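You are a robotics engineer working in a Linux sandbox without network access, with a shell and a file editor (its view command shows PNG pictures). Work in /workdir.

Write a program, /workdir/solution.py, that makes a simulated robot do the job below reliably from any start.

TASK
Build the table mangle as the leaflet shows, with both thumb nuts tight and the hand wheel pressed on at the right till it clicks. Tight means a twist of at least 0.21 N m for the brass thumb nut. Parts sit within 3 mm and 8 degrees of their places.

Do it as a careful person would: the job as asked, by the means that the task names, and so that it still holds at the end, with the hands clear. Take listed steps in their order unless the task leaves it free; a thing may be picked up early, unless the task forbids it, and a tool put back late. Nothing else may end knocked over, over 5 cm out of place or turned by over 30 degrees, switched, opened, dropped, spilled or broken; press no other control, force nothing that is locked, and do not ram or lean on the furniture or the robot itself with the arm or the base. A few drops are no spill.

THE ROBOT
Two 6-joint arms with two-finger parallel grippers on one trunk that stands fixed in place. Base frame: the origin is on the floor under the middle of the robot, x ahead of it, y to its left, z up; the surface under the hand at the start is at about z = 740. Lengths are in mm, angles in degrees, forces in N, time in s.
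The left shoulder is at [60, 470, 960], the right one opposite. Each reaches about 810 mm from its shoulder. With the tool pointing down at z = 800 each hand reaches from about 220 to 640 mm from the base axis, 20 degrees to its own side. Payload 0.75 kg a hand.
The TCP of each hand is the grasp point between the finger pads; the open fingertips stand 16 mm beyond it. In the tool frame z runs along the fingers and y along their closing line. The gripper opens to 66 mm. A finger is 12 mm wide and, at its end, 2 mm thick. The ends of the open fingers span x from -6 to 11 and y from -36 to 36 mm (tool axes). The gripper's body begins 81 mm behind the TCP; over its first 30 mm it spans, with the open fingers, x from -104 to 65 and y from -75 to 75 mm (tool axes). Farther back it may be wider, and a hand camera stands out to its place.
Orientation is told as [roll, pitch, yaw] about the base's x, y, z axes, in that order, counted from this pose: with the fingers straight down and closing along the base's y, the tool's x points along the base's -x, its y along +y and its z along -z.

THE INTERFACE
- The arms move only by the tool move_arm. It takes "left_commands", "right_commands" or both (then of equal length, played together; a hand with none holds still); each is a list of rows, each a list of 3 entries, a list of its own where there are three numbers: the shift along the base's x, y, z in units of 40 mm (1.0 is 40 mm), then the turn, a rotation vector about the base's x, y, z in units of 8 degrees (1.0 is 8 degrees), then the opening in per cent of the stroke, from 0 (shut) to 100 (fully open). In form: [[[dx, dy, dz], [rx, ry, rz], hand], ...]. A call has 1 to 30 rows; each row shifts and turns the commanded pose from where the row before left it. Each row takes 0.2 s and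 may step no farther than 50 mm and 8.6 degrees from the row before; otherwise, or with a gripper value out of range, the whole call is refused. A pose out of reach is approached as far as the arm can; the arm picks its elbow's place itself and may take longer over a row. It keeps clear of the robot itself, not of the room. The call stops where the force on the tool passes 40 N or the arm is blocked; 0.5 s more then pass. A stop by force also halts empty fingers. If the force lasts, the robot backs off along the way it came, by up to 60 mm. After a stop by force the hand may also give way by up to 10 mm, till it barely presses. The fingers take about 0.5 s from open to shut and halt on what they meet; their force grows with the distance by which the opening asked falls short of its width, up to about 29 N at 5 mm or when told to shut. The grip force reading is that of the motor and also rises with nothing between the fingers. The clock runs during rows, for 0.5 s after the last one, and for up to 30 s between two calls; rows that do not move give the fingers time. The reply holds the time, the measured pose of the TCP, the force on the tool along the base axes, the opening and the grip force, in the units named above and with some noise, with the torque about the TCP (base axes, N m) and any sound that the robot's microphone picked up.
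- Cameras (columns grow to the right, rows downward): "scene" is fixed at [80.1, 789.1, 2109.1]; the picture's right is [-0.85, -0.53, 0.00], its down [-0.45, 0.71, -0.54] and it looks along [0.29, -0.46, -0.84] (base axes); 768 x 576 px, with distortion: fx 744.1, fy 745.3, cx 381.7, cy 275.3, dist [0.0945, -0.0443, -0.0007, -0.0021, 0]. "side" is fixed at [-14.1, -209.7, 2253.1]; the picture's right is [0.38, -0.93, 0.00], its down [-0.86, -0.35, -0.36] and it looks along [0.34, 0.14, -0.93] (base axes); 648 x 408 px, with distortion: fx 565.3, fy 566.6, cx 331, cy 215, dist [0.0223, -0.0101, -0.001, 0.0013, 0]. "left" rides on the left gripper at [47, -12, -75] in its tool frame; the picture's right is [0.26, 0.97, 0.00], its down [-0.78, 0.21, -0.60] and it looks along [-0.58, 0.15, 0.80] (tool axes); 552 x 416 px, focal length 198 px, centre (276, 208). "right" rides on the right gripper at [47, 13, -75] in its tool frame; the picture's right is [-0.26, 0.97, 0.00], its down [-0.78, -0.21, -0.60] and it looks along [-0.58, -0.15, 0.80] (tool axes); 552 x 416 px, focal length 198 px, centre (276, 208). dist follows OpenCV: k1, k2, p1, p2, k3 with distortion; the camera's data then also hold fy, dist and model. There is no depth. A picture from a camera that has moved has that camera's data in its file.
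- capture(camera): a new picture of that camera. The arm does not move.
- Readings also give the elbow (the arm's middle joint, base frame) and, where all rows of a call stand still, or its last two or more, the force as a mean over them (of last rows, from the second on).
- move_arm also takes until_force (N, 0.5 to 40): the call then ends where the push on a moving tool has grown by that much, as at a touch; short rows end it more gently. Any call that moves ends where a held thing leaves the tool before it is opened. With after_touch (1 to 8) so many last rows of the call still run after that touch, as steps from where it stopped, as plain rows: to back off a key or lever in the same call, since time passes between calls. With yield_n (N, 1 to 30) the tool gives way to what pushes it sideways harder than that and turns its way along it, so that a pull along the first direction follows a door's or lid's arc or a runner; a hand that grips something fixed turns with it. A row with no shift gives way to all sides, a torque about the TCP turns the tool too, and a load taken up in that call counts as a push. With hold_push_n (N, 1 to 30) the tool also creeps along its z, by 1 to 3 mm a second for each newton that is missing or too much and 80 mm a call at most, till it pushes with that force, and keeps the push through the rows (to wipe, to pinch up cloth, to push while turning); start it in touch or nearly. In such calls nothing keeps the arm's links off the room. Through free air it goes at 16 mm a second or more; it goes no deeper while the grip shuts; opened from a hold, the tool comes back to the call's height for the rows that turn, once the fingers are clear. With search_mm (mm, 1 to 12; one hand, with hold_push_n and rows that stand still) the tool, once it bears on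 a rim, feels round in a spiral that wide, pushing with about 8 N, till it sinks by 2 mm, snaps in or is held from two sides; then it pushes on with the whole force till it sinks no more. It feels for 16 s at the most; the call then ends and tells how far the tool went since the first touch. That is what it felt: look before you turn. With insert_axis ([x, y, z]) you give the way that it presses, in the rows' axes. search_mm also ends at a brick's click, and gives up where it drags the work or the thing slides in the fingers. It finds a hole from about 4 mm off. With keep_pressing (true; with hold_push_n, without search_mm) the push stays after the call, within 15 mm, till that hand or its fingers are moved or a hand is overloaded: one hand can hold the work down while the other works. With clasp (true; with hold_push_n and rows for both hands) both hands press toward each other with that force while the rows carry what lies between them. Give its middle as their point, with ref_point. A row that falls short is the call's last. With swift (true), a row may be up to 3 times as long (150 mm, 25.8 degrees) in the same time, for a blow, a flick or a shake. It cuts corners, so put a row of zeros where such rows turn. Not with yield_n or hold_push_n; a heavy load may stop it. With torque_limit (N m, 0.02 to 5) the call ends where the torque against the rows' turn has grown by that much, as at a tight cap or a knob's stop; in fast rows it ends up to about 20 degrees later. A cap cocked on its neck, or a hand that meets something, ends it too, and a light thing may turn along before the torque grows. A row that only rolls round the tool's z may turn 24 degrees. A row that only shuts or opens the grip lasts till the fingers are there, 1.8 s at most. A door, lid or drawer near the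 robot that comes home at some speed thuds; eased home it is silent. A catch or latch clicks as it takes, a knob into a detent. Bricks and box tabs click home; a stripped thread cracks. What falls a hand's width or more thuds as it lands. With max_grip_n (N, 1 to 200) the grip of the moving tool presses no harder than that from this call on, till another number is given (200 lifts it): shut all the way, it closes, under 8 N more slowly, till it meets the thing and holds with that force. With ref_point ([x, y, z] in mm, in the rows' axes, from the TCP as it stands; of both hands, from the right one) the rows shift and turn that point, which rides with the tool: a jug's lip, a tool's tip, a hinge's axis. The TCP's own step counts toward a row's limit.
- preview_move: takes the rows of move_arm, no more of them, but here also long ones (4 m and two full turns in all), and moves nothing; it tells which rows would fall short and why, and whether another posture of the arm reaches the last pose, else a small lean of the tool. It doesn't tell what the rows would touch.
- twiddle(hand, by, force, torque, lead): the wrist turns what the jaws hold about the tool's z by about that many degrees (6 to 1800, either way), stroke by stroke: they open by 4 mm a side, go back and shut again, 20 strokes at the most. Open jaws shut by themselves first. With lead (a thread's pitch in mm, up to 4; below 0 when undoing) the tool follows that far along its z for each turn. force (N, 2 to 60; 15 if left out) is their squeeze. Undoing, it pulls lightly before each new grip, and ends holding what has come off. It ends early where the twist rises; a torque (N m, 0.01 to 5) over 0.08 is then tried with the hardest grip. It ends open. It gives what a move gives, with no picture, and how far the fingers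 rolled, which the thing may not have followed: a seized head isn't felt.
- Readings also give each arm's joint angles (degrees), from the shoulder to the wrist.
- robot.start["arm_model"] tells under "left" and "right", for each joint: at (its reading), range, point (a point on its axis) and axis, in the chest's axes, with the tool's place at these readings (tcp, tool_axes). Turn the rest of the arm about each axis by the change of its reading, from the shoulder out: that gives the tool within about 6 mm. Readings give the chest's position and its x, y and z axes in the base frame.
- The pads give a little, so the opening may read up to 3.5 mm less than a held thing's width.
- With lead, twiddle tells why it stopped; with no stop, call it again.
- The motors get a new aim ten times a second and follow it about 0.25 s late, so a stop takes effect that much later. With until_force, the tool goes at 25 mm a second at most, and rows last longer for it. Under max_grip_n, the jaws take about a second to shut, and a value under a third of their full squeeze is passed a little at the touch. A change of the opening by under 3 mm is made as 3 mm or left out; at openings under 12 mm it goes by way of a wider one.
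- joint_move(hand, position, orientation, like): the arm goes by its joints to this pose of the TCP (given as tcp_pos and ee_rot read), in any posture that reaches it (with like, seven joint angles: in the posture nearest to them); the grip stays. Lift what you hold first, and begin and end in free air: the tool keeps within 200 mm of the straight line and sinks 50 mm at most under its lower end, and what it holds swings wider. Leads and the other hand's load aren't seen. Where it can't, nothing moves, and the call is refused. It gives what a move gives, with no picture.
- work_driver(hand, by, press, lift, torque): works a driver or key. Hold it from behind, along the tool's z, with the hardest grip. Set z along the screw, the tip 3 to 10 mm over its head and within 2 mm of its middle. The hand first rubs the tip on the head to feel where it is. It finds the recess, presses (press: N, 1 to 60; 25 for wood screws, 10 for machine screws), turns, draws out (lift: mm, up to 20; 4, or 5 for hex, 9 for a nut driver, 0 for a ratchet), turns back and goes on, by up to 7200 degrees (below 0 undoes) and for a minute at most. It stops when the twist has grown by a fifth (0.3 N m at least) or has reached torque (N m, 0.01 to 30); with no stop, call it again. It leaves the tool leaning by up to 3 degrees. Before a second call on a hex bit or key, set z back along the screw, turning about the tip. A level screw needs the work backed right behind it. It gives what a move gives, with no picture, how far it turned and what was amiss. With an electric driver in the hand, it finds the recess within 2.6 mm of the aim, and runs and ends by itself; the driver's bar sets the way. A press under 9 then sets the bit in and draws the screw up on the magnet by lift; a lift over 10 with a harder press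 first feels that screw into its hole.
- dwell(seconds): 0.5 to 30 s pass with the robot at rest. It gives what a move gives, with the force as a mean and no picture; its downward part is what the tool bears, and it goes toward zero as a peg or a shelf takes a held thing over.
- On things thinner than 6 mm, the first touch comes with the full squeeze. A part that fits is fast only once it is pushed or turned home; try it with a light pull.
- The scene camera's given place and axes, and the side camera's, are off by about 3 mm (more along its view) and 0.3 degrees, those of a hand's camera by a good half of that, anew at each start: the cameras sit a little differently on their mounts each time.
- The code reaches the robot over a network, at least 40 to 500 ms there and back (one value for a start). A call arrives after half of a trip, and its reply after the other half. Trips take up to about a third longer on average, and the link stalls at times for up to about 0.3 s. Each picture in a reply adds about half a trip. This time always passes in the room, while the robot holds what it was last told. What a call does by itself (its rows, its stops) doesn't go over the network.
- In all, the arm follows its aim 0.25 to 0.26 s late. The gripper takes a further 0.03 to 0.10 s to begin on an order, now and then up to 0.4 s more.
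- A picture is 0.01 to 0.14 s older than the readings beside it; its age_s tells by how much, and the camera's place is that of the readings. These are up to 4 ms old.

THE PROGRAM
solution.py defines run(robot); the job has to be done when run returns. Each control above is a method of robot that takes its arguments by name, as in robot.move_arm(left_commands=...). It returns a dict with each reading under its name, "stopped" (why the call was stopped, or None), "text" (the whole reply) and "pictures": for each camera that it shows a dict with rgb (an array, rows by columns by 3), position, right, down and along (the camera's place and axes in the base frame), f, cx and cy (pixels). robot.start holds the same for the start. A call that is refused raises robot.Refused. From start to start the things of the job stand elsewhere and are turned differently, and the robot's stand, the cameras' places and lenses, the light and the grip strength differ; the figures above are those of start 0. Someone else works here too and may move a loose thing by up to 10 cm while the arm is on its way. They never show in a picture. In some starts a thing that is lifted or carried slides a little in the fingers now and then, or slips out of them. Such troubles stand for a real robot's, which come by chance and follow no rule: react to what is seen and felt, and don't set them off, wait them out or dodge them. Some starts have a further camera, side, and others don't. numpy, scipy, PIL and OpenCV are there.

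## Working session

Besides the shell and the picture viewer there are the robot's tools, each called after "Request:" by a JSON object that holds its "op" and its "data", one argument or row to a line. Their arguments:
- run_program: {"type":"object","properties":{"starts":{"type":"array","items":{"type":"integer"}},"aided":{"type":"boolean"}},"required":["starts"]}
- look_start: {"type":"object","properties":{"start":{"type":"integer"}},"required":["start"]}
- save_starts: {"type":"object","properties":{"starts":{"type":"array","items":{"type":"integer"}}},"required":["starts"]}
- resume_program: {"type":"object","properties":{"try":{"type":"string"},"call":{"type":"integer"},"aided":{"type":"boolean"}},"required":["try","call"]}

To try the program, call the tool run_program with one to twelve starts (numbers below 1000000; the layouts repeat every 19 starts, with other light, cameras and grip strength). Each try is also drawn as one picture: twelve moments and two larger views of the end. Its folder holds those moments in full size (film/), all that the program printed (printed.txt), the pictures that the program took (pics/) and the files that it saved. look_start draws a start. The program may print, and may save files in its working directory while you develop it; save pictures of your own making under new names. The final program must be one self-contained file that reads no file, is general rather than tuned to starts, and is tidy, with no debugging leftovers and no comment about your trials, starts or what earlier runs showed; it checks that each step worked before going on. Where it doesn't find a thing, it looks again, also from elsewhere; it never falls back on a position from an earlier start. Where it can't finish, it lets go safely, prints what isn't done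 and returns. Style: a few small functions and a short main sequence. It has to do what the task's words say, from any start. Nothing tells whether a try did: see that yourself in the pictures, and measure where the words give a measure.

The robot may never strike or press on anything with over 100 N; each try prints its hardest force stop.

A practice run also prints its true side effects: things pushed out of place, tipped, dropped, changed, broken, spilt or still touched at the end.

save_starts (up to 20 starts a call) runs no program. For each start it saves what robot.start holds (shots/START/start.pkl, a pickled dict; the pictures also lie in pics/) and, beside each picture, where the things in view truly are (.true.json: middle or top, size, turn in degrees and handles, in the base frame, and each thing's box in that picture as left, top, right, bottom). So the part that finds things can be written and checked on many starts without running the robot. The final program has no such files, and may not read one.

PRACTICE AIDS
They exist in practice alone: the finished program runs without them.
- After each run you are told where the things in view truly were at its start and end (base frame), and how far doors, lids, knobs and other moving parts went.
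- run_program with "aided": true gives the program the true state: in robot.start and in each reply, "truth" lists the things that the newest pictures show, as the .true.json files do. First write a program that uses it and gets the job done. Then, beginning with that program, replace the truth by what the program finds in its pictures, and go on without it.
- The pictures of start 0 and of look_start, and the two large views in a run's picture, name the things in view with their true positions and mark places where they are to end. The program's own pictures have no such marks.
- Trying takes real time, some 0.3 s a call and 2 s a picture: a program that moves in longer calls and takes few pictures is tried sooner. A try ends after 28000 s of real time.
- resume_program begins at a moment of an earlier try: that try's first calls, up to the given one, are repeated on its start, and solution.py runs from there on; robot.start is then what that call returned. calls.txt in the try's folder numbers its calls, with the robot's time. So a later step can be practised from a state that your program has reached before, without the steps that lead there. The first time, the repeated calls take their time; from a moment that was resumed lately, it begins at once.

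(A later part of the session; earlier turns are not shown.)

```bash
cd /workdir; cat src/j_find.py src/l_rest.py
```

```text
# ---------------------------------------------------------------- finding the parts

ROUGHLY_LYING, LYING = np.array([5, 5, 1.5, 0.4, 0.4, 8]), np.array([2.5, 2.5, 1.5, 0.4, 0.4, 4])


def fit_lying(part, pose, views, others, doubt):
    """Fits a part that lies on the table, also turned in the ways that look much alike."""
    body = Body(part.shape, pose)
    fit = best_fit(body, views, others, doubt, shift(*body.middle()))
    if len(part.look_alikes) > 1:
        bodies = [Body(part.shape, fit.pose @ T) for T in part.look_alikes]
        body = max(bodies, key=lambda body: sum(evidence(body, view, others) for view in views))
        fit = Fit(body, views, others, ROUGHLY_LYING, shift(*body.middle()), (3, 3, 2, 2))
    return fit


def depths(points, bodies):
    """How deep each point lies within the bodies."""
    return -np.min([body.shape.gap(carry(inv(body.pose), points), 0) for body in bodies], axis=0)


def overlaps(body, others):
    """Whether the body takes up the place of others; a large one may lie partly on top of them."""
    deep, twins = depths(carry(body.pose, body.shape.skin(5)), others), [o for o in others if o.shape is body.shape]
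    return (((deep > 0).mean() > 0.25 if body.shape.radius > 40 else deep.max() > 3)
            or any(norm(twin.middle() - body.middle()) < 18 for twin in twins))


def views_of(body, views, others):
    """The views that show most of the body."""
    return [view for view in views if view.shows(carry(body.pose, body.shape.skin(10)), others).mean() > 0.6]


def search(cell, part, views, rest, places):
    """Fits of the part, lying so, at those of the places where the views show its colour best; with merits, best first."""
    others, fits = cell.things() + [Body(LEAFLET_ZONE, cell.frame.pose)], []
    found = [(colour, pose, view) for view in views for colour, pose in spot(view, part.shape, rest, places, others)]
    found.sort(key=lambda item: -item[0])
    yaws = (0, 90, 180, 270) if rest[2, 2] < 0.99 else (0, 90) if part.shape in (BEARING, BLOCK) else (0,)
    for colour, pose, view in found[:6]:
        if colour > found[0][0] - 0.25 and all(norm(pose[:3, 3] - fit.pose[:3, 3]) > 6 for _, fit in fits):
            near = [view] + [other for other in views_of(Body(part.shape, pose), views, others) if other is not view]
            for yaw in yaws:
                fit = fit_lying(part, pose @ inv(rest) @ turn(Z, yaw) @ rest, near, cell.things(), ROUGHLY_LYING)
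                fits.append(((fit.score + 0.3 * colour) / part.clearness, fit))
    taken = cell.things() + [Body(OFF_TABLE, cell.table.pose)]
    fits = sorted([(merit, fit) for merit, fit in fits if not overlaps(fit.body, taken)], key=lambda pair: -pair[0])
    cell.note('search', part, fits)
    return fits


def search_beside(cell, roller, views):
    """Fits of a roller on either side of the other one, with merits; their rest holds them side by side."""
    others = cell.things()
    bodies = [Body(roller.shape, other.pose @ shift(x)) for other in others if other.shape in ROLLERS for x in (-84.4, 84.4)]
    fits = [fit_lying(roller, body.pose, views_of(body, views, others), others, ROUGHLY_LYING) for body in bodies]
    cell.note('beside', [round(fit.score, 2) for fit in fits])
    return [(fit.score + 0.25, fit) for fit in fits]


def table_places(cell, part):
    step = max(3, part.shape.radius / 14)
    x, y = np.meshgrid(np.arange(-254, 310, step), np.arange(-640, 640, step))
    return np.dstack([x, y, 0 * x]) + cell.table.pose[:3, 3]


def landing_places(cell, part):
    """Places on the table, and on the flat things that lie on it."""
    places = table_places(cell, part)
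    covered = depths(places.reshape(-1, 3) + [0, 0, 6], cell.things()).reshape(places.shape[:2]) > 0
    return places + np.multiply.outer(covered, [0, 0, 11])


def arm_for(cell, y):
    """The arm that is nearer to y, with the other one out of its way."""
    arm = cell.arms['left' if y > 30 else 'right']
    cell.park(cell.other(arm))
    return arm


def rest_under(a, b):
    """The pose of the rest that holds both rollers."""
    axis, middle = a.pose[:3, 1], (a.pose + b.pose)[:3, 3] / 2
    return shift(*middle) @ inv(a.rests[0]) @ turn(Z, np.degrees(np.arctan2(-axis[0], axis[1])))


def find_parts(cell):
    """Takes stock of the table; looks again from elsewhere for what is missing."""
    views, rollers = [], [part for part in cell.parts if part.shape in ROLLERS]
    for tour in ((-250, -50, 150, 400), (480, 280, 0, -170), (-320, -100, 100, 340)):
        views += [cell.overview(arm_for(cell, y), y) for y in tour]
        for part in [part for part in cell.parts if part.pose is None]:
            fits = search(cell, part, views, part.rests[0], table_places(cell, part))
            fits += search_beside(cell, part, views) if part in rollers else []
            merit, fit = max(fits, key=lambda pair: pair[0], default=(0, None))
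            if merit > 0.68:
                part.pose = shift(z=(cell.table.pose @ part.rests[0] - fit.pose)[2, 3]) @ fit.pose
            if all(roller.pose is not None for roller in rollers):
                cell.rest.pose = cell.rest_home = rest_under(*rollers)
        if all(part.pose is not None for part in cell.parts):
            cell.unseen = [Body(LEAFLET_ZONE, cell.frame.pose)]
            return
    raise Trouble('not found: ' + ', '.join(part.name for part in cell.parts if part.pose is None))


def fit_propped(cell, body, views):
    """Fits a part that lies about where the body does, but may be raised and tilted by things under it."""
    size = np.ptp(body.shape.corners, axis=0)
    doubt = np.r_[7, 7, 7, np.degrees(np.arctan2(15, np.sqrt(size @ size - size ** 2)))]
    for scale, lift in ((1, 5), (0.6, 0), (0.3, 0)):
        body = Body(body.shape, shift(z=lift) @ body.pose)
        fit = best_fit(body, views, cell.things(), scale * doubt, body.pose @ shift(*body.shape.corners.mean(0)), (5, 3, 2, 2))
        body = fit.body
    return fit


def inspect(cell, part, guess):
    """Looks from near by at where the guess lies; returns the best fit of the part there, lying in any way, if there is one."""
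    arm, points = arm_for(cell, guess.middle()[1]), carry(guess.pose, part.shape.skin(10))
    views = [cell.go_look(arm, points, part.shape.radius + np.array([110, 190]), steepest=a, flattest=b)
             for a, b in ((85, 55), (45, 25))]

    def merit(fit):
        return sum(evidence(fit.body, view, cell.things()) for view in views) + 0.04 * fit.expected * (fit.pose[2, 2] > 0.9)

    places = landing_places(cell, part)
    places = places[None, norm((places - guess.middle())[..., :2], axis=2) < 15 + part.shape.radius]
    found = [[fit for _, fit in search(cell, part, views, rest, places)] for rest in part.rests]
    if not (flat := [max(fits, key=merit) for fits in found if fits]):
        return []
    best, propped = max(flat, key=merit), max((fit_propped(cell, fit.body, views) for fit in flat), key=merit)
    cell.note('flat', part, views[1], best)
    cell.note('propped', part, views[1], propped)
    cell.note('merits', [round(merit(f)) for f in flat], round(merit(propped)), best.expected, best.body.middle(), propped.body.middle())
    lead = 0.08 if (propped.body.middle() - best.body.middle())[2] > 3.5 else 0.15
    if merit(propped) > merit(best) + lead * best.expected and not overlaps(propped.body, cell.things()):
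        best = propped
    best.pose[2, 3] += max(cell.table.pose[2, 3] - carry(best.pose, part.shape.points)[:, 2].min(), 0)
    return [best] if best.expected > 100 else []


def find_again(cell, part):
    """Looks for a part that has gone, first around where it was last seen; a doubtful find counts once nothing better turns up."""
    views, tried, finds = [], [], []
    for offset in (0, -90, 90, -200, 200, -400, 400, 40, -40):
        y = int(np.clip(part.last_seen[1] + offset, -330, 480))
        views.append(cell.overview(arm_for(cell, y), y))
        rests, places = part.rests[:1 if len(views) < 2 else None], landing_places(cell, part)
        found = [pair for rest in rests for pair in search(cell, part, views[-2:], rest, places)]
        tried = [(place, count) for place, count in tried if count > len(views) - 5]
        enough = max(0.68 - 0.025 * len(views), 0.5) * part.clearness
        for merit, fit in sorted(found, key=lambda pair: -pair[0]):
            if (merit > max(0.7 - 0.07 * len(views), 0.45) and all(find.score < enough for find in finds)
                    and all(norm(fit.body.middle() - place) > 20 for place, _ in tried)):
                tried.append((fit.body.middle(), len(views)))
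                with contextlib.suppress(NoWay):
                    finds += inspect(cell, part, fit.body)
        if any(find.score >= enough for find in finds):
            part.pose = max(finds, key=lambda find: find.score).pose
            return
    raise Trouble(f'the {part.name} was not found')
# ---------------------------------------------------------------- bringing the rollers within reach


def set_aside(cell, part, keep_free):
    """Lays the part down near where it lies, clear of the bodies."""
    steps = grid(240, 20)
    places = pose_of(steps) @ part.pose
    order = np.argsort(norm(steps, axis=1))
    places = places[order[is_vacant(cell, part, places[order], keep_free)]][:12]
    if not len(places):
        raise Trouble(f'there is no room to set the {part.name} aside')
    lay(cell, part, fetch(cell, part, lifts(places, part.turns[:1])))


def slide_rest(cell, riders, step):
    """Slides the rest over the table by the step, holding the nearest roller down in it."""
    handle = min(riders[1:], key=lambda roller: roller.middle()[0])
    ways = [(0, [pose_of(step) @ handle.pose @ T, handle.pose @ T]) for T in handle.turns]
    moves = Moves('slide', cell, handle, handle.all_grips(), ways, WIDE)
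    found = cheapest(np.zeros(2 * len(handle.grips)), [(moves, moves.hold, moves.hold)], 20)[1]
    if not found:
        raise Trouble('no arm can slide the roller rest')
    arm = found[0].arm
    cell.note('move', found[0])
    cell.park(cell.other(arm))
    grasp(cell, handle, found[0])
    arm.load, start = None, arm.tool()
    try:
        arm.glide(pose_of(step) @ start, 4, push=np.array([0, 0, -8]))
        cell.note('slid', step_between(start, arm.tool()), step, arm.force)
    finally:
        for body in riders:
            body.pose = shift(*step_between(start, arm.tool())[:2]) @ body.pose
        arm.drive([arm.q], fingers=handle.held_width + WIDE)
        arm.glide(arm.tool() @ shift(z=-BACK_OFF))


def bring_near(cell, roller):
    """Gets the rest to where an arm can lift the roller off it, as near to its first place as may be."""
    riders = [cell.rest] + [part for part in cell.things() if part.shape in ROLLERS and not cell.holder(part)
                            and norm(part.middle() - cell.rest.middle()) < 70]
    steps = grid(150, 5)
    reach = np.min([norm((roller.middle() - shoulder(hand))[:2] + steps[:, :2], axis=1) for hand in SIDE], axis=0)
    astray, still = norm((cell.rest.pose - cell.rest_home)[:3, 3] + steps[:, :3], axis=1), ~steps.any(1)
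    costs = np.where(reach < roller.lifting_reach + 5 * still, astray - 36 * still, np.inf)
    if roller not in riders or still[costs.argmin()]:
        return

    def brushes(thing, steps):
        return np.min([gaps(body.shape, pose_of(steps * share) @ body.pose, [thing], 8)
                       for body in riders for share in (0.25, 0.5, 0.75, 1)], axis=0) < 7

    loose = [part for part in cell.things(*riders) if part in cell.parts and not part.seated]
    for thing in cell.things(*riders):
        costs[brushes(thing, steps)] += 15 if thing in loose else np.inf
    if costs.min() == np.inf:
        raise Trouble('there is no room to slide the roller rest')
    step = steps[costs.argmin()]
    cell.note('rest step', step, [part.name for part in loose if brushes(part, step[None])])
    for part in loose:
        if brushes(part, step[None]):
            set_aside(cell, part, [Body(body.shape, pose_of(step) @ body.pose) for body in riders])
    slide_rest(cell, riders, step)
```

```bash
cd /workdir; for f in runs/06[012]*/printed.txt runs/054*/printed.txt; do grep -B3 -E 'was not where|lies otherwise' $f | grep -E 'loose|glide' | sed -E 's/ sd .*//; s/ [0-9]+s\]/]/' | tr -s ' ' | sed "s/^/$(echo $f | cut -c6-17 | sed 's/_start/ /') /"; done | cut -c1-110
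```

```text
060 108 [738] glide [ 0.2 -1.1 0.6 0.1 -0.2 -0.2]
060 108 [739] loose thumb nut right 0.43 47 [-1.2 0.2 0.3 0. -0.1 -0.1]
060 110 [522] loose pressure block left 0.00 0 [0. 0. 0. 0. 0. 0.]
060 110 [879] glide [ 2.7 0.7 1.2 -0.3 -0.5 -0.2]
060 110 [880] loose top bar left 0.42 73 [ 0.4 -0.3 0.1 -0.1 0. -0.1]
061 115 [803] loose thumb nut left 0.02 2 [ 9.3 8.3 0.2 0. 0. -0.2]
061 119 [1004] loose thumb nut right 0.06 6 [-6.5 16.4 0.5 -0. -0. 0.4]
061 120 [734] loose top bar left 0.33 76 [ 4.3 -0.8 0.9 0.2 -0.1 0.1]
061 120 [1199] glide [-0.4 0.7 -0.5 -0.1 0.2 0.2]
061 120 [1200] loose feed board right 0.37 71 [ 0.5 0.1 -1.4 -0.6 0.1 -0.2]
061 121 [137] glide [ 0.8 0.4 -0.2 -0.3 -0.1 -0. ]
061 121 [138] loose drip pan left 0.33 79 [-0.1 0.5 0. -0.1 0.2 0.6]
061 121 [209] glide [-4.7 -3.2 -3. 0.1 0.4 -0.6]
061 121 [210] loose drip pan left 0.31 111 [ 1.1 -0.2 0.2 -0.1 0.2 0.5]
061 121 [1436] glide [ 0.1 -0.2 -1.6 -0.1 -0. 0. ]
061 121 [1437] loose feed board right 0.36 60 [ 0.6 -1.2 -0.6 -0.5 -0.2 -0.4]
061 121 [1486] glide [-0.4 0.3 0.3 -0.2 0.1 0.2]
061 121 [1487] loose feed board right 0.33 60 [ 0.7 -0. -0.6 -0.3 -0.4 -0.2]
061 122 [835] loose thumb nut left 0.72 65 [ 1. 4.5 -2.2 -0.1 0. -9.4]
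062 116 [168] loose drip pan left 0.26 86 [-3.6 2.2 0.7 -0.1 0.3 0.3]sed: -e expression #1, char 13: unknown option to 's'
sed: -e expression #1, char 13: unknown option to 's'
sed: -e expression #1, char 13: unknown option to 's'
sed: -e expression #1, char 13: unknown option to 's'
sed: -e expression #1, char 13: unknown option to 's'
sed: -e expression #1, char 13: unknown option to 's'
sed: -e expression #1, char 13: unknown option to 's'
sed: -e expression #1, char 13: unknown option to 's'
sed: -e expression #1, char 13: unknown option to 's'
sed: -e expression #1, char 13: unknown option to 's'
sed: -e expression #1, char 13: unknown option to 's'
sed: -e expression #1, char 13: unknown option to 's'
```

```bash
cd /workdir && ls && wc -l src/*.py && cat w/build.py && grep -n "9\.8" src/*.py && grep -n "def go_look" -A45 src/h_cell.py
```

```text
__pycache__
dev0.py
pics
runs
shots
solution.py
src
start0
w
    76 src/a_geo.py
    71 src/b_kin.py
   121 src/c_shape.py
    64 src/d_models.py
   296 src/e_vision.py
   175 src/f_arm.py
   128 src/g_parts.py
   249 src/h_cell.py
   202 src/i_plan.py
   161 src/j_find.py
   377 src/k_hand.py
    98 src/l_fasten.py
    63 src/l_rest.py
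    53 src/m_job.py
  2134 total
import glob,sys
mode=sys.argv[1] if len(sys.argv)>1 else 'dev'
text='\n\n'.join(open(f).read().rstrip('\n')+'\n' for f in sorted(glob.glob('/workdir/src/[a-z]_*.py')))
if mode!='final':
    text+='\n\n'+open('/workdir/w/hooks.py').read()
    if mode!='dev': text+='\n\n'+open(mode).read()
open('/workdir/solution.py','w').write(text); compile(text,'solution.py','exec'); print(len(text.splitlines()),'lines')
src/f_arm.py:148:        heavy = q[1] < self.q[1] - 2 and self.strain([self.q, q]).max() > 9.8
123:    def go_look(self, arm, points, distances, cost=None, margin=25, without=(), **limits):
124-        """Moves the camera to where it sees most of the points, and takes a picture."""
125-        q = self.viewpoints(arm, points.mean(0), distances, **limits)
126-        costs = cost(q) if cost else norm((q - arm.q) * [1.5, 1.5, 1, 0.7, 0.7, 0.5], axis=1) / 400
127-        for first in range(0, len(q), 120):
128-            order = np.argsort(costs)[first:first + 120]
129-            order = order[self.room(arm, q[order], far=margin + 1) > margin][:25]
130-            if len(order):
131-                break
132-        else:
133-            raise NoWay(f'no place for the {arm.hand} camera to look from')
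134-        screens = self.screens(arm, *without)
135-        best = min(order, key=lambda i: costs[i] - Camera(arm, arm.tool(q[i])).shows(points, screens).mean())
136-        self.travel(arm, q[best], min(margin, 15 + margin / 2))
137-        return self.look(arm)
138-
139-    def look(self, arm):
140-        """Takes a picture, once the arm has come to rest."""
141-        for _ in range(5):
142-            view = View(arm, self.robot.capture(camera=arm.hand)['pictures'][arm.hand])
143-            if norm((view.as_read - arm.mount)[:3, 3]) < 0.7:
144-                break
145-            arm.read(self.robot.dwell(seconds=1))
146-        arm.mount = stepped(arm.mount, 0.1 * step_between(arm.mount, view.as_read))
147-        arm.table_tone = view.balance(self.table.pose, arm.table_tone)
148-        return view
149-
150-    def register(self, view, rough=False):
151-        """Corrects the view's pose by the frame's edges in it."""
152-        given = self.frame, [view], self.screens(self.arms[view.hand], self.frame)
153-        if rough:
154-            fit = Fit(*given, GUESS_DOUBT, view.pose, (8, 6, 4, 3, 3, 2, 2))
155-        else:
156-            fit = cautious_fit(*given, 1.5 * SIGHT_DOUBT, 2 * SIGHT_DOUBT, view.pose)
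157-        view.pose = self.frame.pose @ inv(fit.pose) @ view.pose
158-        return fit
159-
160-    def calibrate(self):
161-        """Finds the arms' errors and the frame's pose that best explain all sightings of the frame."""
162-        def misses(x):
163-            frame = shift(*x[:3]) @ turn(Z, x[3])
164-            errors = dict(zip(self.arms, x[4:].reshape(2, -1)))
165-            out = [root @ step_between(np.eye(4), seen @ inv(frame) @ view.pose_with(errors[view.hand]))
166-                   for view, seen, root in self.sightings]
167-            return np.concatenate([*out, [x[2] - 740], x[4:] / np.tile(ERROR_DOUBT, 2)])
168-
```

```bash
cd /workdir && grep -n "def sight_loose" -A40 src/k_hand.py; grep -n "def swing" -A45 src/f_arm.py
```

```text
11:def sight_loose(cell, arm, part, first):
12-    """Corrects the pose of a part that is about to be taken; returns how it has moved."""
13-    view, giver, before = cell.look(arm), cell.holder(part), part.pose
14-    screens, pivot = cell.screens(arm, part), shift(*part.middle())
15-    if not first:
16-        fit = Fit(part, [view], screens, (OFFERED if giver else LYING) / 2, pivot)
17-    elif giver:
18-        fit = best_fit(part, [view], screens, OFFERED, pivot)
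19-    else:
20-        fit = fit_lying(part, part.pose, [view], screens, ROUGHLY_LYING)
21-    cell.note('loose', part, view, fit)
22-    if fit.score < 0.45 * part.clearness or norm(fit.body.middle() - part.middle()) > 8:
23-        if not giver:
24-            part.lose()
25-        raise Trouble(f'the {part.name} was not where it had been')
26-    part.pose = fit.pose
27-    return part.pose @ inv(before)
28-
29-
30-def retrace(part, view, screens):
31-    part.tracing = Body(trace(view, part, screens), part.in_tool)
32-
33-
34-def sight_pinched(cell, arm):
35-    """Measures how the shut fingers have lined the part up, and keeps its looks for later pictures."""
36-    part, view = arm.load, cell.look(arm)
37-    screens = cell.screens(arm, part)
38-    fit = Fit(part, [view], screens, PINCHED, view.tool() @ PADS)
39-    cell.note('held', part, view, fit)
40-    part.pose, part.in_tool = fit.pose, inv(view.tool()) @ fit.pose
41-    retrace(part, view, screens)
42-
43-
44-def find_swung(part, view, screens):
45-    """Looks for a held part that may have swung round between the pads; returns whether it was found."""
46-    pivot = view.tool() @ PADS
47-    bodies = [Body(part.shape, pivot @ turn(Y, a) @ inv(pivot) @ part.pose) for a in range(-60, 61, 15)]
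48-    fit = max((best_fit(body, [view], screens, 1.3 * SLIPPED, pivot) for body in bodies), key=lambda fit: fit.score * fit.met)
49-    if found := fit.score > 0.5 * part.clearness and fit.met > len(part.tracing.shape.points) / 2:
50-        part.pose, part.in_tool = fit.pose, inv(view.tool()) @ fit.pose
51-        retrace(part, view, screens)
146:    def swing(self, q):
147-        """Goes straight through joint space to joint angles nearby; by rows where the shoulder needs time."""
148-        heavy = q[1] < self.q[1] - 2 and self.strain([self.q, q]).max() > 9.8
149-        if heavy or not self.joint_move(q):
150-            self.drive(fill_in([self.q, q], 30)[1:])
151-        if abs(q - self.q).max() > 20:
152-            raise Trouble(f'the {self.hand} arm did not get where it was sent')
153-
154-    def glide(self, goal, spacing=8, **options):
155-        """Goes straight to the tool pose, by about spacing mm a row."""
156-        start, step = self.tool(), step_between(self.tool(), goal)
157-        count = int(max(norm(step[:3]), 2 * norm(step[3:])) / spacing) + 1
158-        self.drive(self.joints(np.array([stepped(start, step * (k + 1) / count) for k in range(count)])), **options)
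159-
160-    def settle(self, goal, within=FINE, tries=6, point=np.eye(4)):
161-        """Corrects until the pose point, which rides with the tool, is where the goal puts it.
162-
163-        Returns the step that is left."""
164-        for k in range(tries + 1):
165-            here = self.tool() @ point
166-            miss = step_between(here, goal @ point)
167-            if norm(miss / within) < 1 or k == tries:
168-                return miss
169-            J = step_between(here, self.tool(self.q + 0.01 * np.eye(6)) @ point).T / 0.01 / within[:, None]
170-            damping = np.diag([1, 3, 1, 1, 1, 1]) * 0.06 / within[3] ** 2
171-            self.drive([self.q + np.linalg.solve(J.T @ J + damping, J.T @ (miss / within))])
172-
173-
174-def hand_pieces(hand, tool, width):
175-    return [(PALM[hand], tool, 9), *[(FINGER, pose, 4) for pose in finger_poses(tool, width)]]
```

```bash
cd /workdir && cat w/ed.py && cat w/hooks.py && cat w/go.sh && cat w/job.py && grep -n "note(" src/*.py
```

```text
def sub(p,a,b):
    p='/workdir/src/'+p; s=open(p).read(); assert s.count(a)==1,(p,a,s.count(a)); open(p,'w').write(s.replace(a,b))
def between(p,a,b,new):
    p='/workdir/src/'+p; s=open(p).read(); i=s.index(a); j=s.index(b,i+1) if b else len(s); open(p,'w').write(s[:i]+new+s[j:])
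# ---- DEV HOOKS
import pickle,time,traceback,sys,os
np.set_printoptions(precision=1,suppress=True,linewidth=200,legacy='1.25')
_src=open('/workdir/w/P.py').read(); exec(_src[_src.index('def draw('):])
class Rec:
    def __init__(s,robot):
        s._r=robot; s.start=robot.start; s.Refused=robot.Refused; s.log=[('start',{},s.pack(robot.start))]; s.n=0; s.t=0; s.truth=robot.start.get('truth')
    def pack(s,r):
        r=dict(r)
        if r.get('pictures'): r['pictures']={k:{**p,'rgb':cv2.imencode('.png',p['rgb'],[cv2.IMWRITE_PNG_COMPRESSION,1])[1]} for k,p in r['pictures'].items() if k in SIDE}
        return r
    def __getattr__(s,name):
        def call(**kw):
            try: r=getattr(s._r,name)(**kw)
            except s.Refused as e: s.log.append((name,kw,{'refused':str(e)})); say('REFUSED',name,e,np.array(kw.get('like',0))); raise
            s.n+=1; s.t=r.get('t',s.t); s.log.append((name,kw,s.pack(r)))
            if r.get('heard') or r.get('stopped'): say('EVENT',r.get('heard'),r.get('stopped'))
            if r.get('truth'): s.truth=r['truth']
            return r
        return call
def recorded(body):
    def run(robot):
        R=robot if type(robot).__name__=='Replay' else Rec(robot); globals()['ROBOT']=R; t=time.process_time()
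        try: body(R)
        except Exception: traceback.print_exc(file=sys.stdout)
        print('cpu',round(time.process_time()-t),'calls',R.n)
        if R is not robot: [pickle.dump(R.log[i:i+350],open(f'log_{i//350:02d}.pkl','wb')) for i in range(0,len(R.log),350)]; pickle.dump(FITS,open('fits.pkl','wb')); print('\n'*3000)
    return run
def say(*a): print(f'[{ROBOT.n} {ROBOT.t:.0f}s]',*a,flush=True)
def desc(o):
    T=o.way[-1]@o.grip; q=o.arm.joints(np.array(o.way)@o.grip,o.bend)
    return f"{o.kind}:{o.arm.hand[0]} c{o.cost:.1f} w{o.width:.0f} t{np.degrees(np.arccos(-T[2,2])):.0f} az{np.degrees(np.arctan2(T[1,2],T[0,2])):.0f}{'v^'[int(T[2,0]>0)]} L{leeway(q).min():.0f} z{o.way[-1][2,3]-740:.0f}"+(' >'+desc(o.taker) if o.taker else '')
SHEET=[]
def note(cell,kind,*a):
    if kind=='search': say('search',a[0].name,[round(m,2) for m,_ in a[1][:4]],a[1] and round(a[1][0][1].score,2),a[1] and xyz(a[1][0][1].pose))
    elif kind=='move': say(desc(a[0]))
    elif len(a)==3 and isinstance(a[2],Fit):
        body,view,fit=a; say(kind,getattr(body,'name',''),view.hand,f'{fit.score:.2f} {fit.met}',fit.step,'sd',np.sqrt(np.diag(inv(fit.weight))))
        b=body if kind=='frame' else fit.body
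        try: SHEET.append(draw(view,[b],cell.things(body),size=330,pad=25,text=f'{ROBOT.n} {kind} {fit.score:.2f}'))
        except Exception as e: pass
    else: say(kind,*a)
Cell.note=note
def flush_sheet(name):
    if SHEET: tile(SHEET[:25],f'sheet_{name}.jpg',5); del SHEET[:25]
    if SHEET: flush_sheet(name+'b')
def snapshot(cell,k):
    names={id(p):i for i,p in enumerate(cell.parts)}
    arms={h:{**{n:v for n,v in a.__dict__.items() if n not in('robot','load','reply')},'load':names.get(id(a.load))} for h,a in cell.arms.items()}
    parts=[{n:v for n,v in p.__dict__.items() if n in('pose','in_tool','held_width','seated','last_seen','turns_done')}|{'tracing':p.tracing and (tuple(p.tracing.shape),p.tracing.pose)} for p in cell.parts]
    pickle.dump(dict(arms=arms,parts=parts,frame=cell.frame.pose,rest=cell.rest.pose,home=cell.rest_home,k=k,n=ROBOT.n,start=START,v=2),open(f'snap_{k}.pkl','wb')); say('== SNAP',k)
def restore(path,robot=None):
    import types
    S=pickle.load(open(path,'rb')); c=Cell(types.SimpleNamespace(start=S['start'])); c.robot=robot; globals()['START']=S['start']
    if 'v' not in S: S['parts'][:2]=S['parts'][1::-1]
    for p,d in zip(c.parts,S['parts']):
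        p.__dict__.update(d)
        if p.tracing: p.tracing=Body(Tracing(*p.tracing[0]),p.tracing[1])
    for h,a in c.arms.items():
        a.__dict__.update({n:v for n,v in S['arms'][h].items() if n not in('band','wound','wound_doubt')}); a.robot=robot; robot and a.read(robot.start); a.aim=S['arms'][h].get('aim',forward(h,a.q)); a.load=None if a.load is None else c.parts[a.load]
    c.frame.pose=c.table.pose=S['frame']; c.rest.pose=S['rest']; c.rest_home=S.get('home',S['rest']); c.unseen=[Body(LEAFLET_ZONE,c.frame.pose)]
    if robot: robot.n=S['n']
    return c,S['k']
def begin(robot,resume=None):
    if resume: return restore(resume,robot)
    globals()['START']={**{k:v for k,v in robot.start.items() if k!='pictures'},'pictures':{h:{**robot.start['pictures'][h],'rgb':None} for h in SIDE}}
    c=Cell(robot); c.find_frame(); say('frame',xyz(c.frame.pose),len(c.sightings),[a.errors for a in c.arms.values()]); del SHEET[:]
    find_parts(c); return c,0
FITS=[]; _note=Cell.note; _look=Cell.look
def look2(cell,arm):
    v=_look(cell,arm); v.level=arm.table_tone; v.first_pose=v.pose; v.n=ROBOT.n; return v
def note2(cell,kind,*a):
    if len(a)==3 and isinstance(a[2],Fit):
        body,v,fit=a; arm=cell.arms[v.hand]
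        FITS.append(dict(n=ROBOT.n,kind=kind,name=getattr(body,'name','frame'),part=cell.parts.index(body) if body in cell.parts else -1,before=body.pose,pose=fit.pose,score=fit.score,
            view={k:x for k,x in v.__dict__.items() if k not in('rgb','tones','shares')},poses=[p.pose for p in cell.parts],frame=cell.frame.pose,rest=cell.rest.pose,tool=arm.tool()))
    elif kind in('width','poke','misfit'): FITS.append(dict(n=ROBOT.n,kind=kind))
    _note(cell,kind,*a)
Cell.note=note2; Cell.look=look2
#!/bin/bash
# usage: go.sh 'python config lines'
cd /workdir; (cat w/job.py; echo "$1") > w/cur.py; python w/build.py w/cur.py
def job(robot):
    c,k0=begin(robot,RESUME); FIX(c)
    for k,step in enumerate(steps()):
        if k<k0 or k in SKIP: continue
        snapshot(c,k)
        if k>LAST: return
        say('=====',k,step.name,step.side)
        try: carry_out(c,step)
        except Trouble as t:
            say('FAILED',t); snapshot(c,100+k); return
        finally: flush_sheet(str(k))
    clear_hands(c); say('ALL DONE')
RESUME=None; LAST=99; SKIP=[]; FIX=lambda c:None
run=recorded(job)
src/h_cell.py:17:    def note(self, *_):
src/h_cell.py:192:        self.note('sight', view.hand, round(fits[-1][0], 2), len(fits), len(self.sightings))
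src/j_find.py:48:    cell.note('search', part, fits)
src/j_find.py:57:    cell.note('beside', [round(fit.score, 2) for fit in fits])
src/j_find.py:132:    cell.note('flat', part, views[1], best)
src/j_find.py:133:    cell.note('propped', part, views[1], propped)
src/j_find.py:134:    cell.note('merits', [round(merit(f)) for f in flat], round(merit(propped)), best.expected, best.body.middle(), propped.body.middle())
src/k_hand.py:21:    cell.note('loose', part, view, fit)
src/k_hand.py:39:    cell.note('held', part, view, fit)
src/k_hand.py:63:        cell.note('held', part, view, fit)
src/k_hand.py:71:        cell.note('frame', cell.frame, view, cell.register(view))
src/k_hand.py:88:            cell.note('frame', cell.frame, view, cell.register(view))
src/k_hand.py:90:            cell.note('aside', part, view, fit)
src/k_hand.py:105:    cell.note('settle', arm.settle(seen @ shift(z=-BACK_OFF), ROUGH))
src/k_hand.py:107:    cell.note('glide', step_between(arm.tool(), seen @ shift(z=-4)))
src/k_hand.py:109:    cell.note('settle', arm.settle(seen))
src/k_hand.py:111:    cell.note('width', arm.width, move.width, arm.reply[arm.hand + '_grip_force'], step_between(arm.tool(), seen))
src/k_hand.py:162:    cell.note('lay', step_between(goal, arm.tool()))
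src/k_hand.py:175:        cell.note('move', move)
src/k_hand.py:198:        cell.note('approach', step_between(gate, pose), lead[:3, 3])
src/k_hand.py:210:        cell.note('nudge', push, step_between(start, arm.tool()), arm.force)
src/k_hand.py:233:        cell.note('slide', round(left, 1), round(aim, 1), step_between(end, arm.load_pose()), arm.force - free)
src/k_hand.py:245:    cell.note('misfit', np.array(misfit(arm.load, arm.load_pose(), end, unit((end - gate)[:3, 3]))))
src/k_hand.py:267:        cell.note('press', push, round(aim, 1), off, arm.force, arm.heard)
src/k_hand.py:318:        cell.note('poke')
src/k_hand.py:327:    cell.note('frame', cell.frame, view, cell.register(view))
src/k_hand.py:330:    cell.note('seat', part, view, fit)
src/l_fasten.py:43:        cell.note('twist', round(twist(arm, seat) - friction, 2), round(friction, 2), arm.torque[2], arm.force, arm.width)
src/l_fasten.py:52:    cell.note('stroke', arm.hand, bend, len(tools), np.degrees(np.arccos(-tools[0, 2, 2])))
src/l_fasten.py:77:        cell.note('turn', round(nut.turns_done, 2), reached, miss[:3], round(twist(arm, seat), 2), arm.torque[2], arm.force, arm.width)
src/l_rest.py:24:    cell.note('move', found[0])
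src/l_rest.py:30:        cell.note('slid', step_between(start, arm.tool()), step, arm.force)
src/l_rest.py:59:    cell.note('rest step', step, [part.name for part in loose if brushes(part, step[None])])
```

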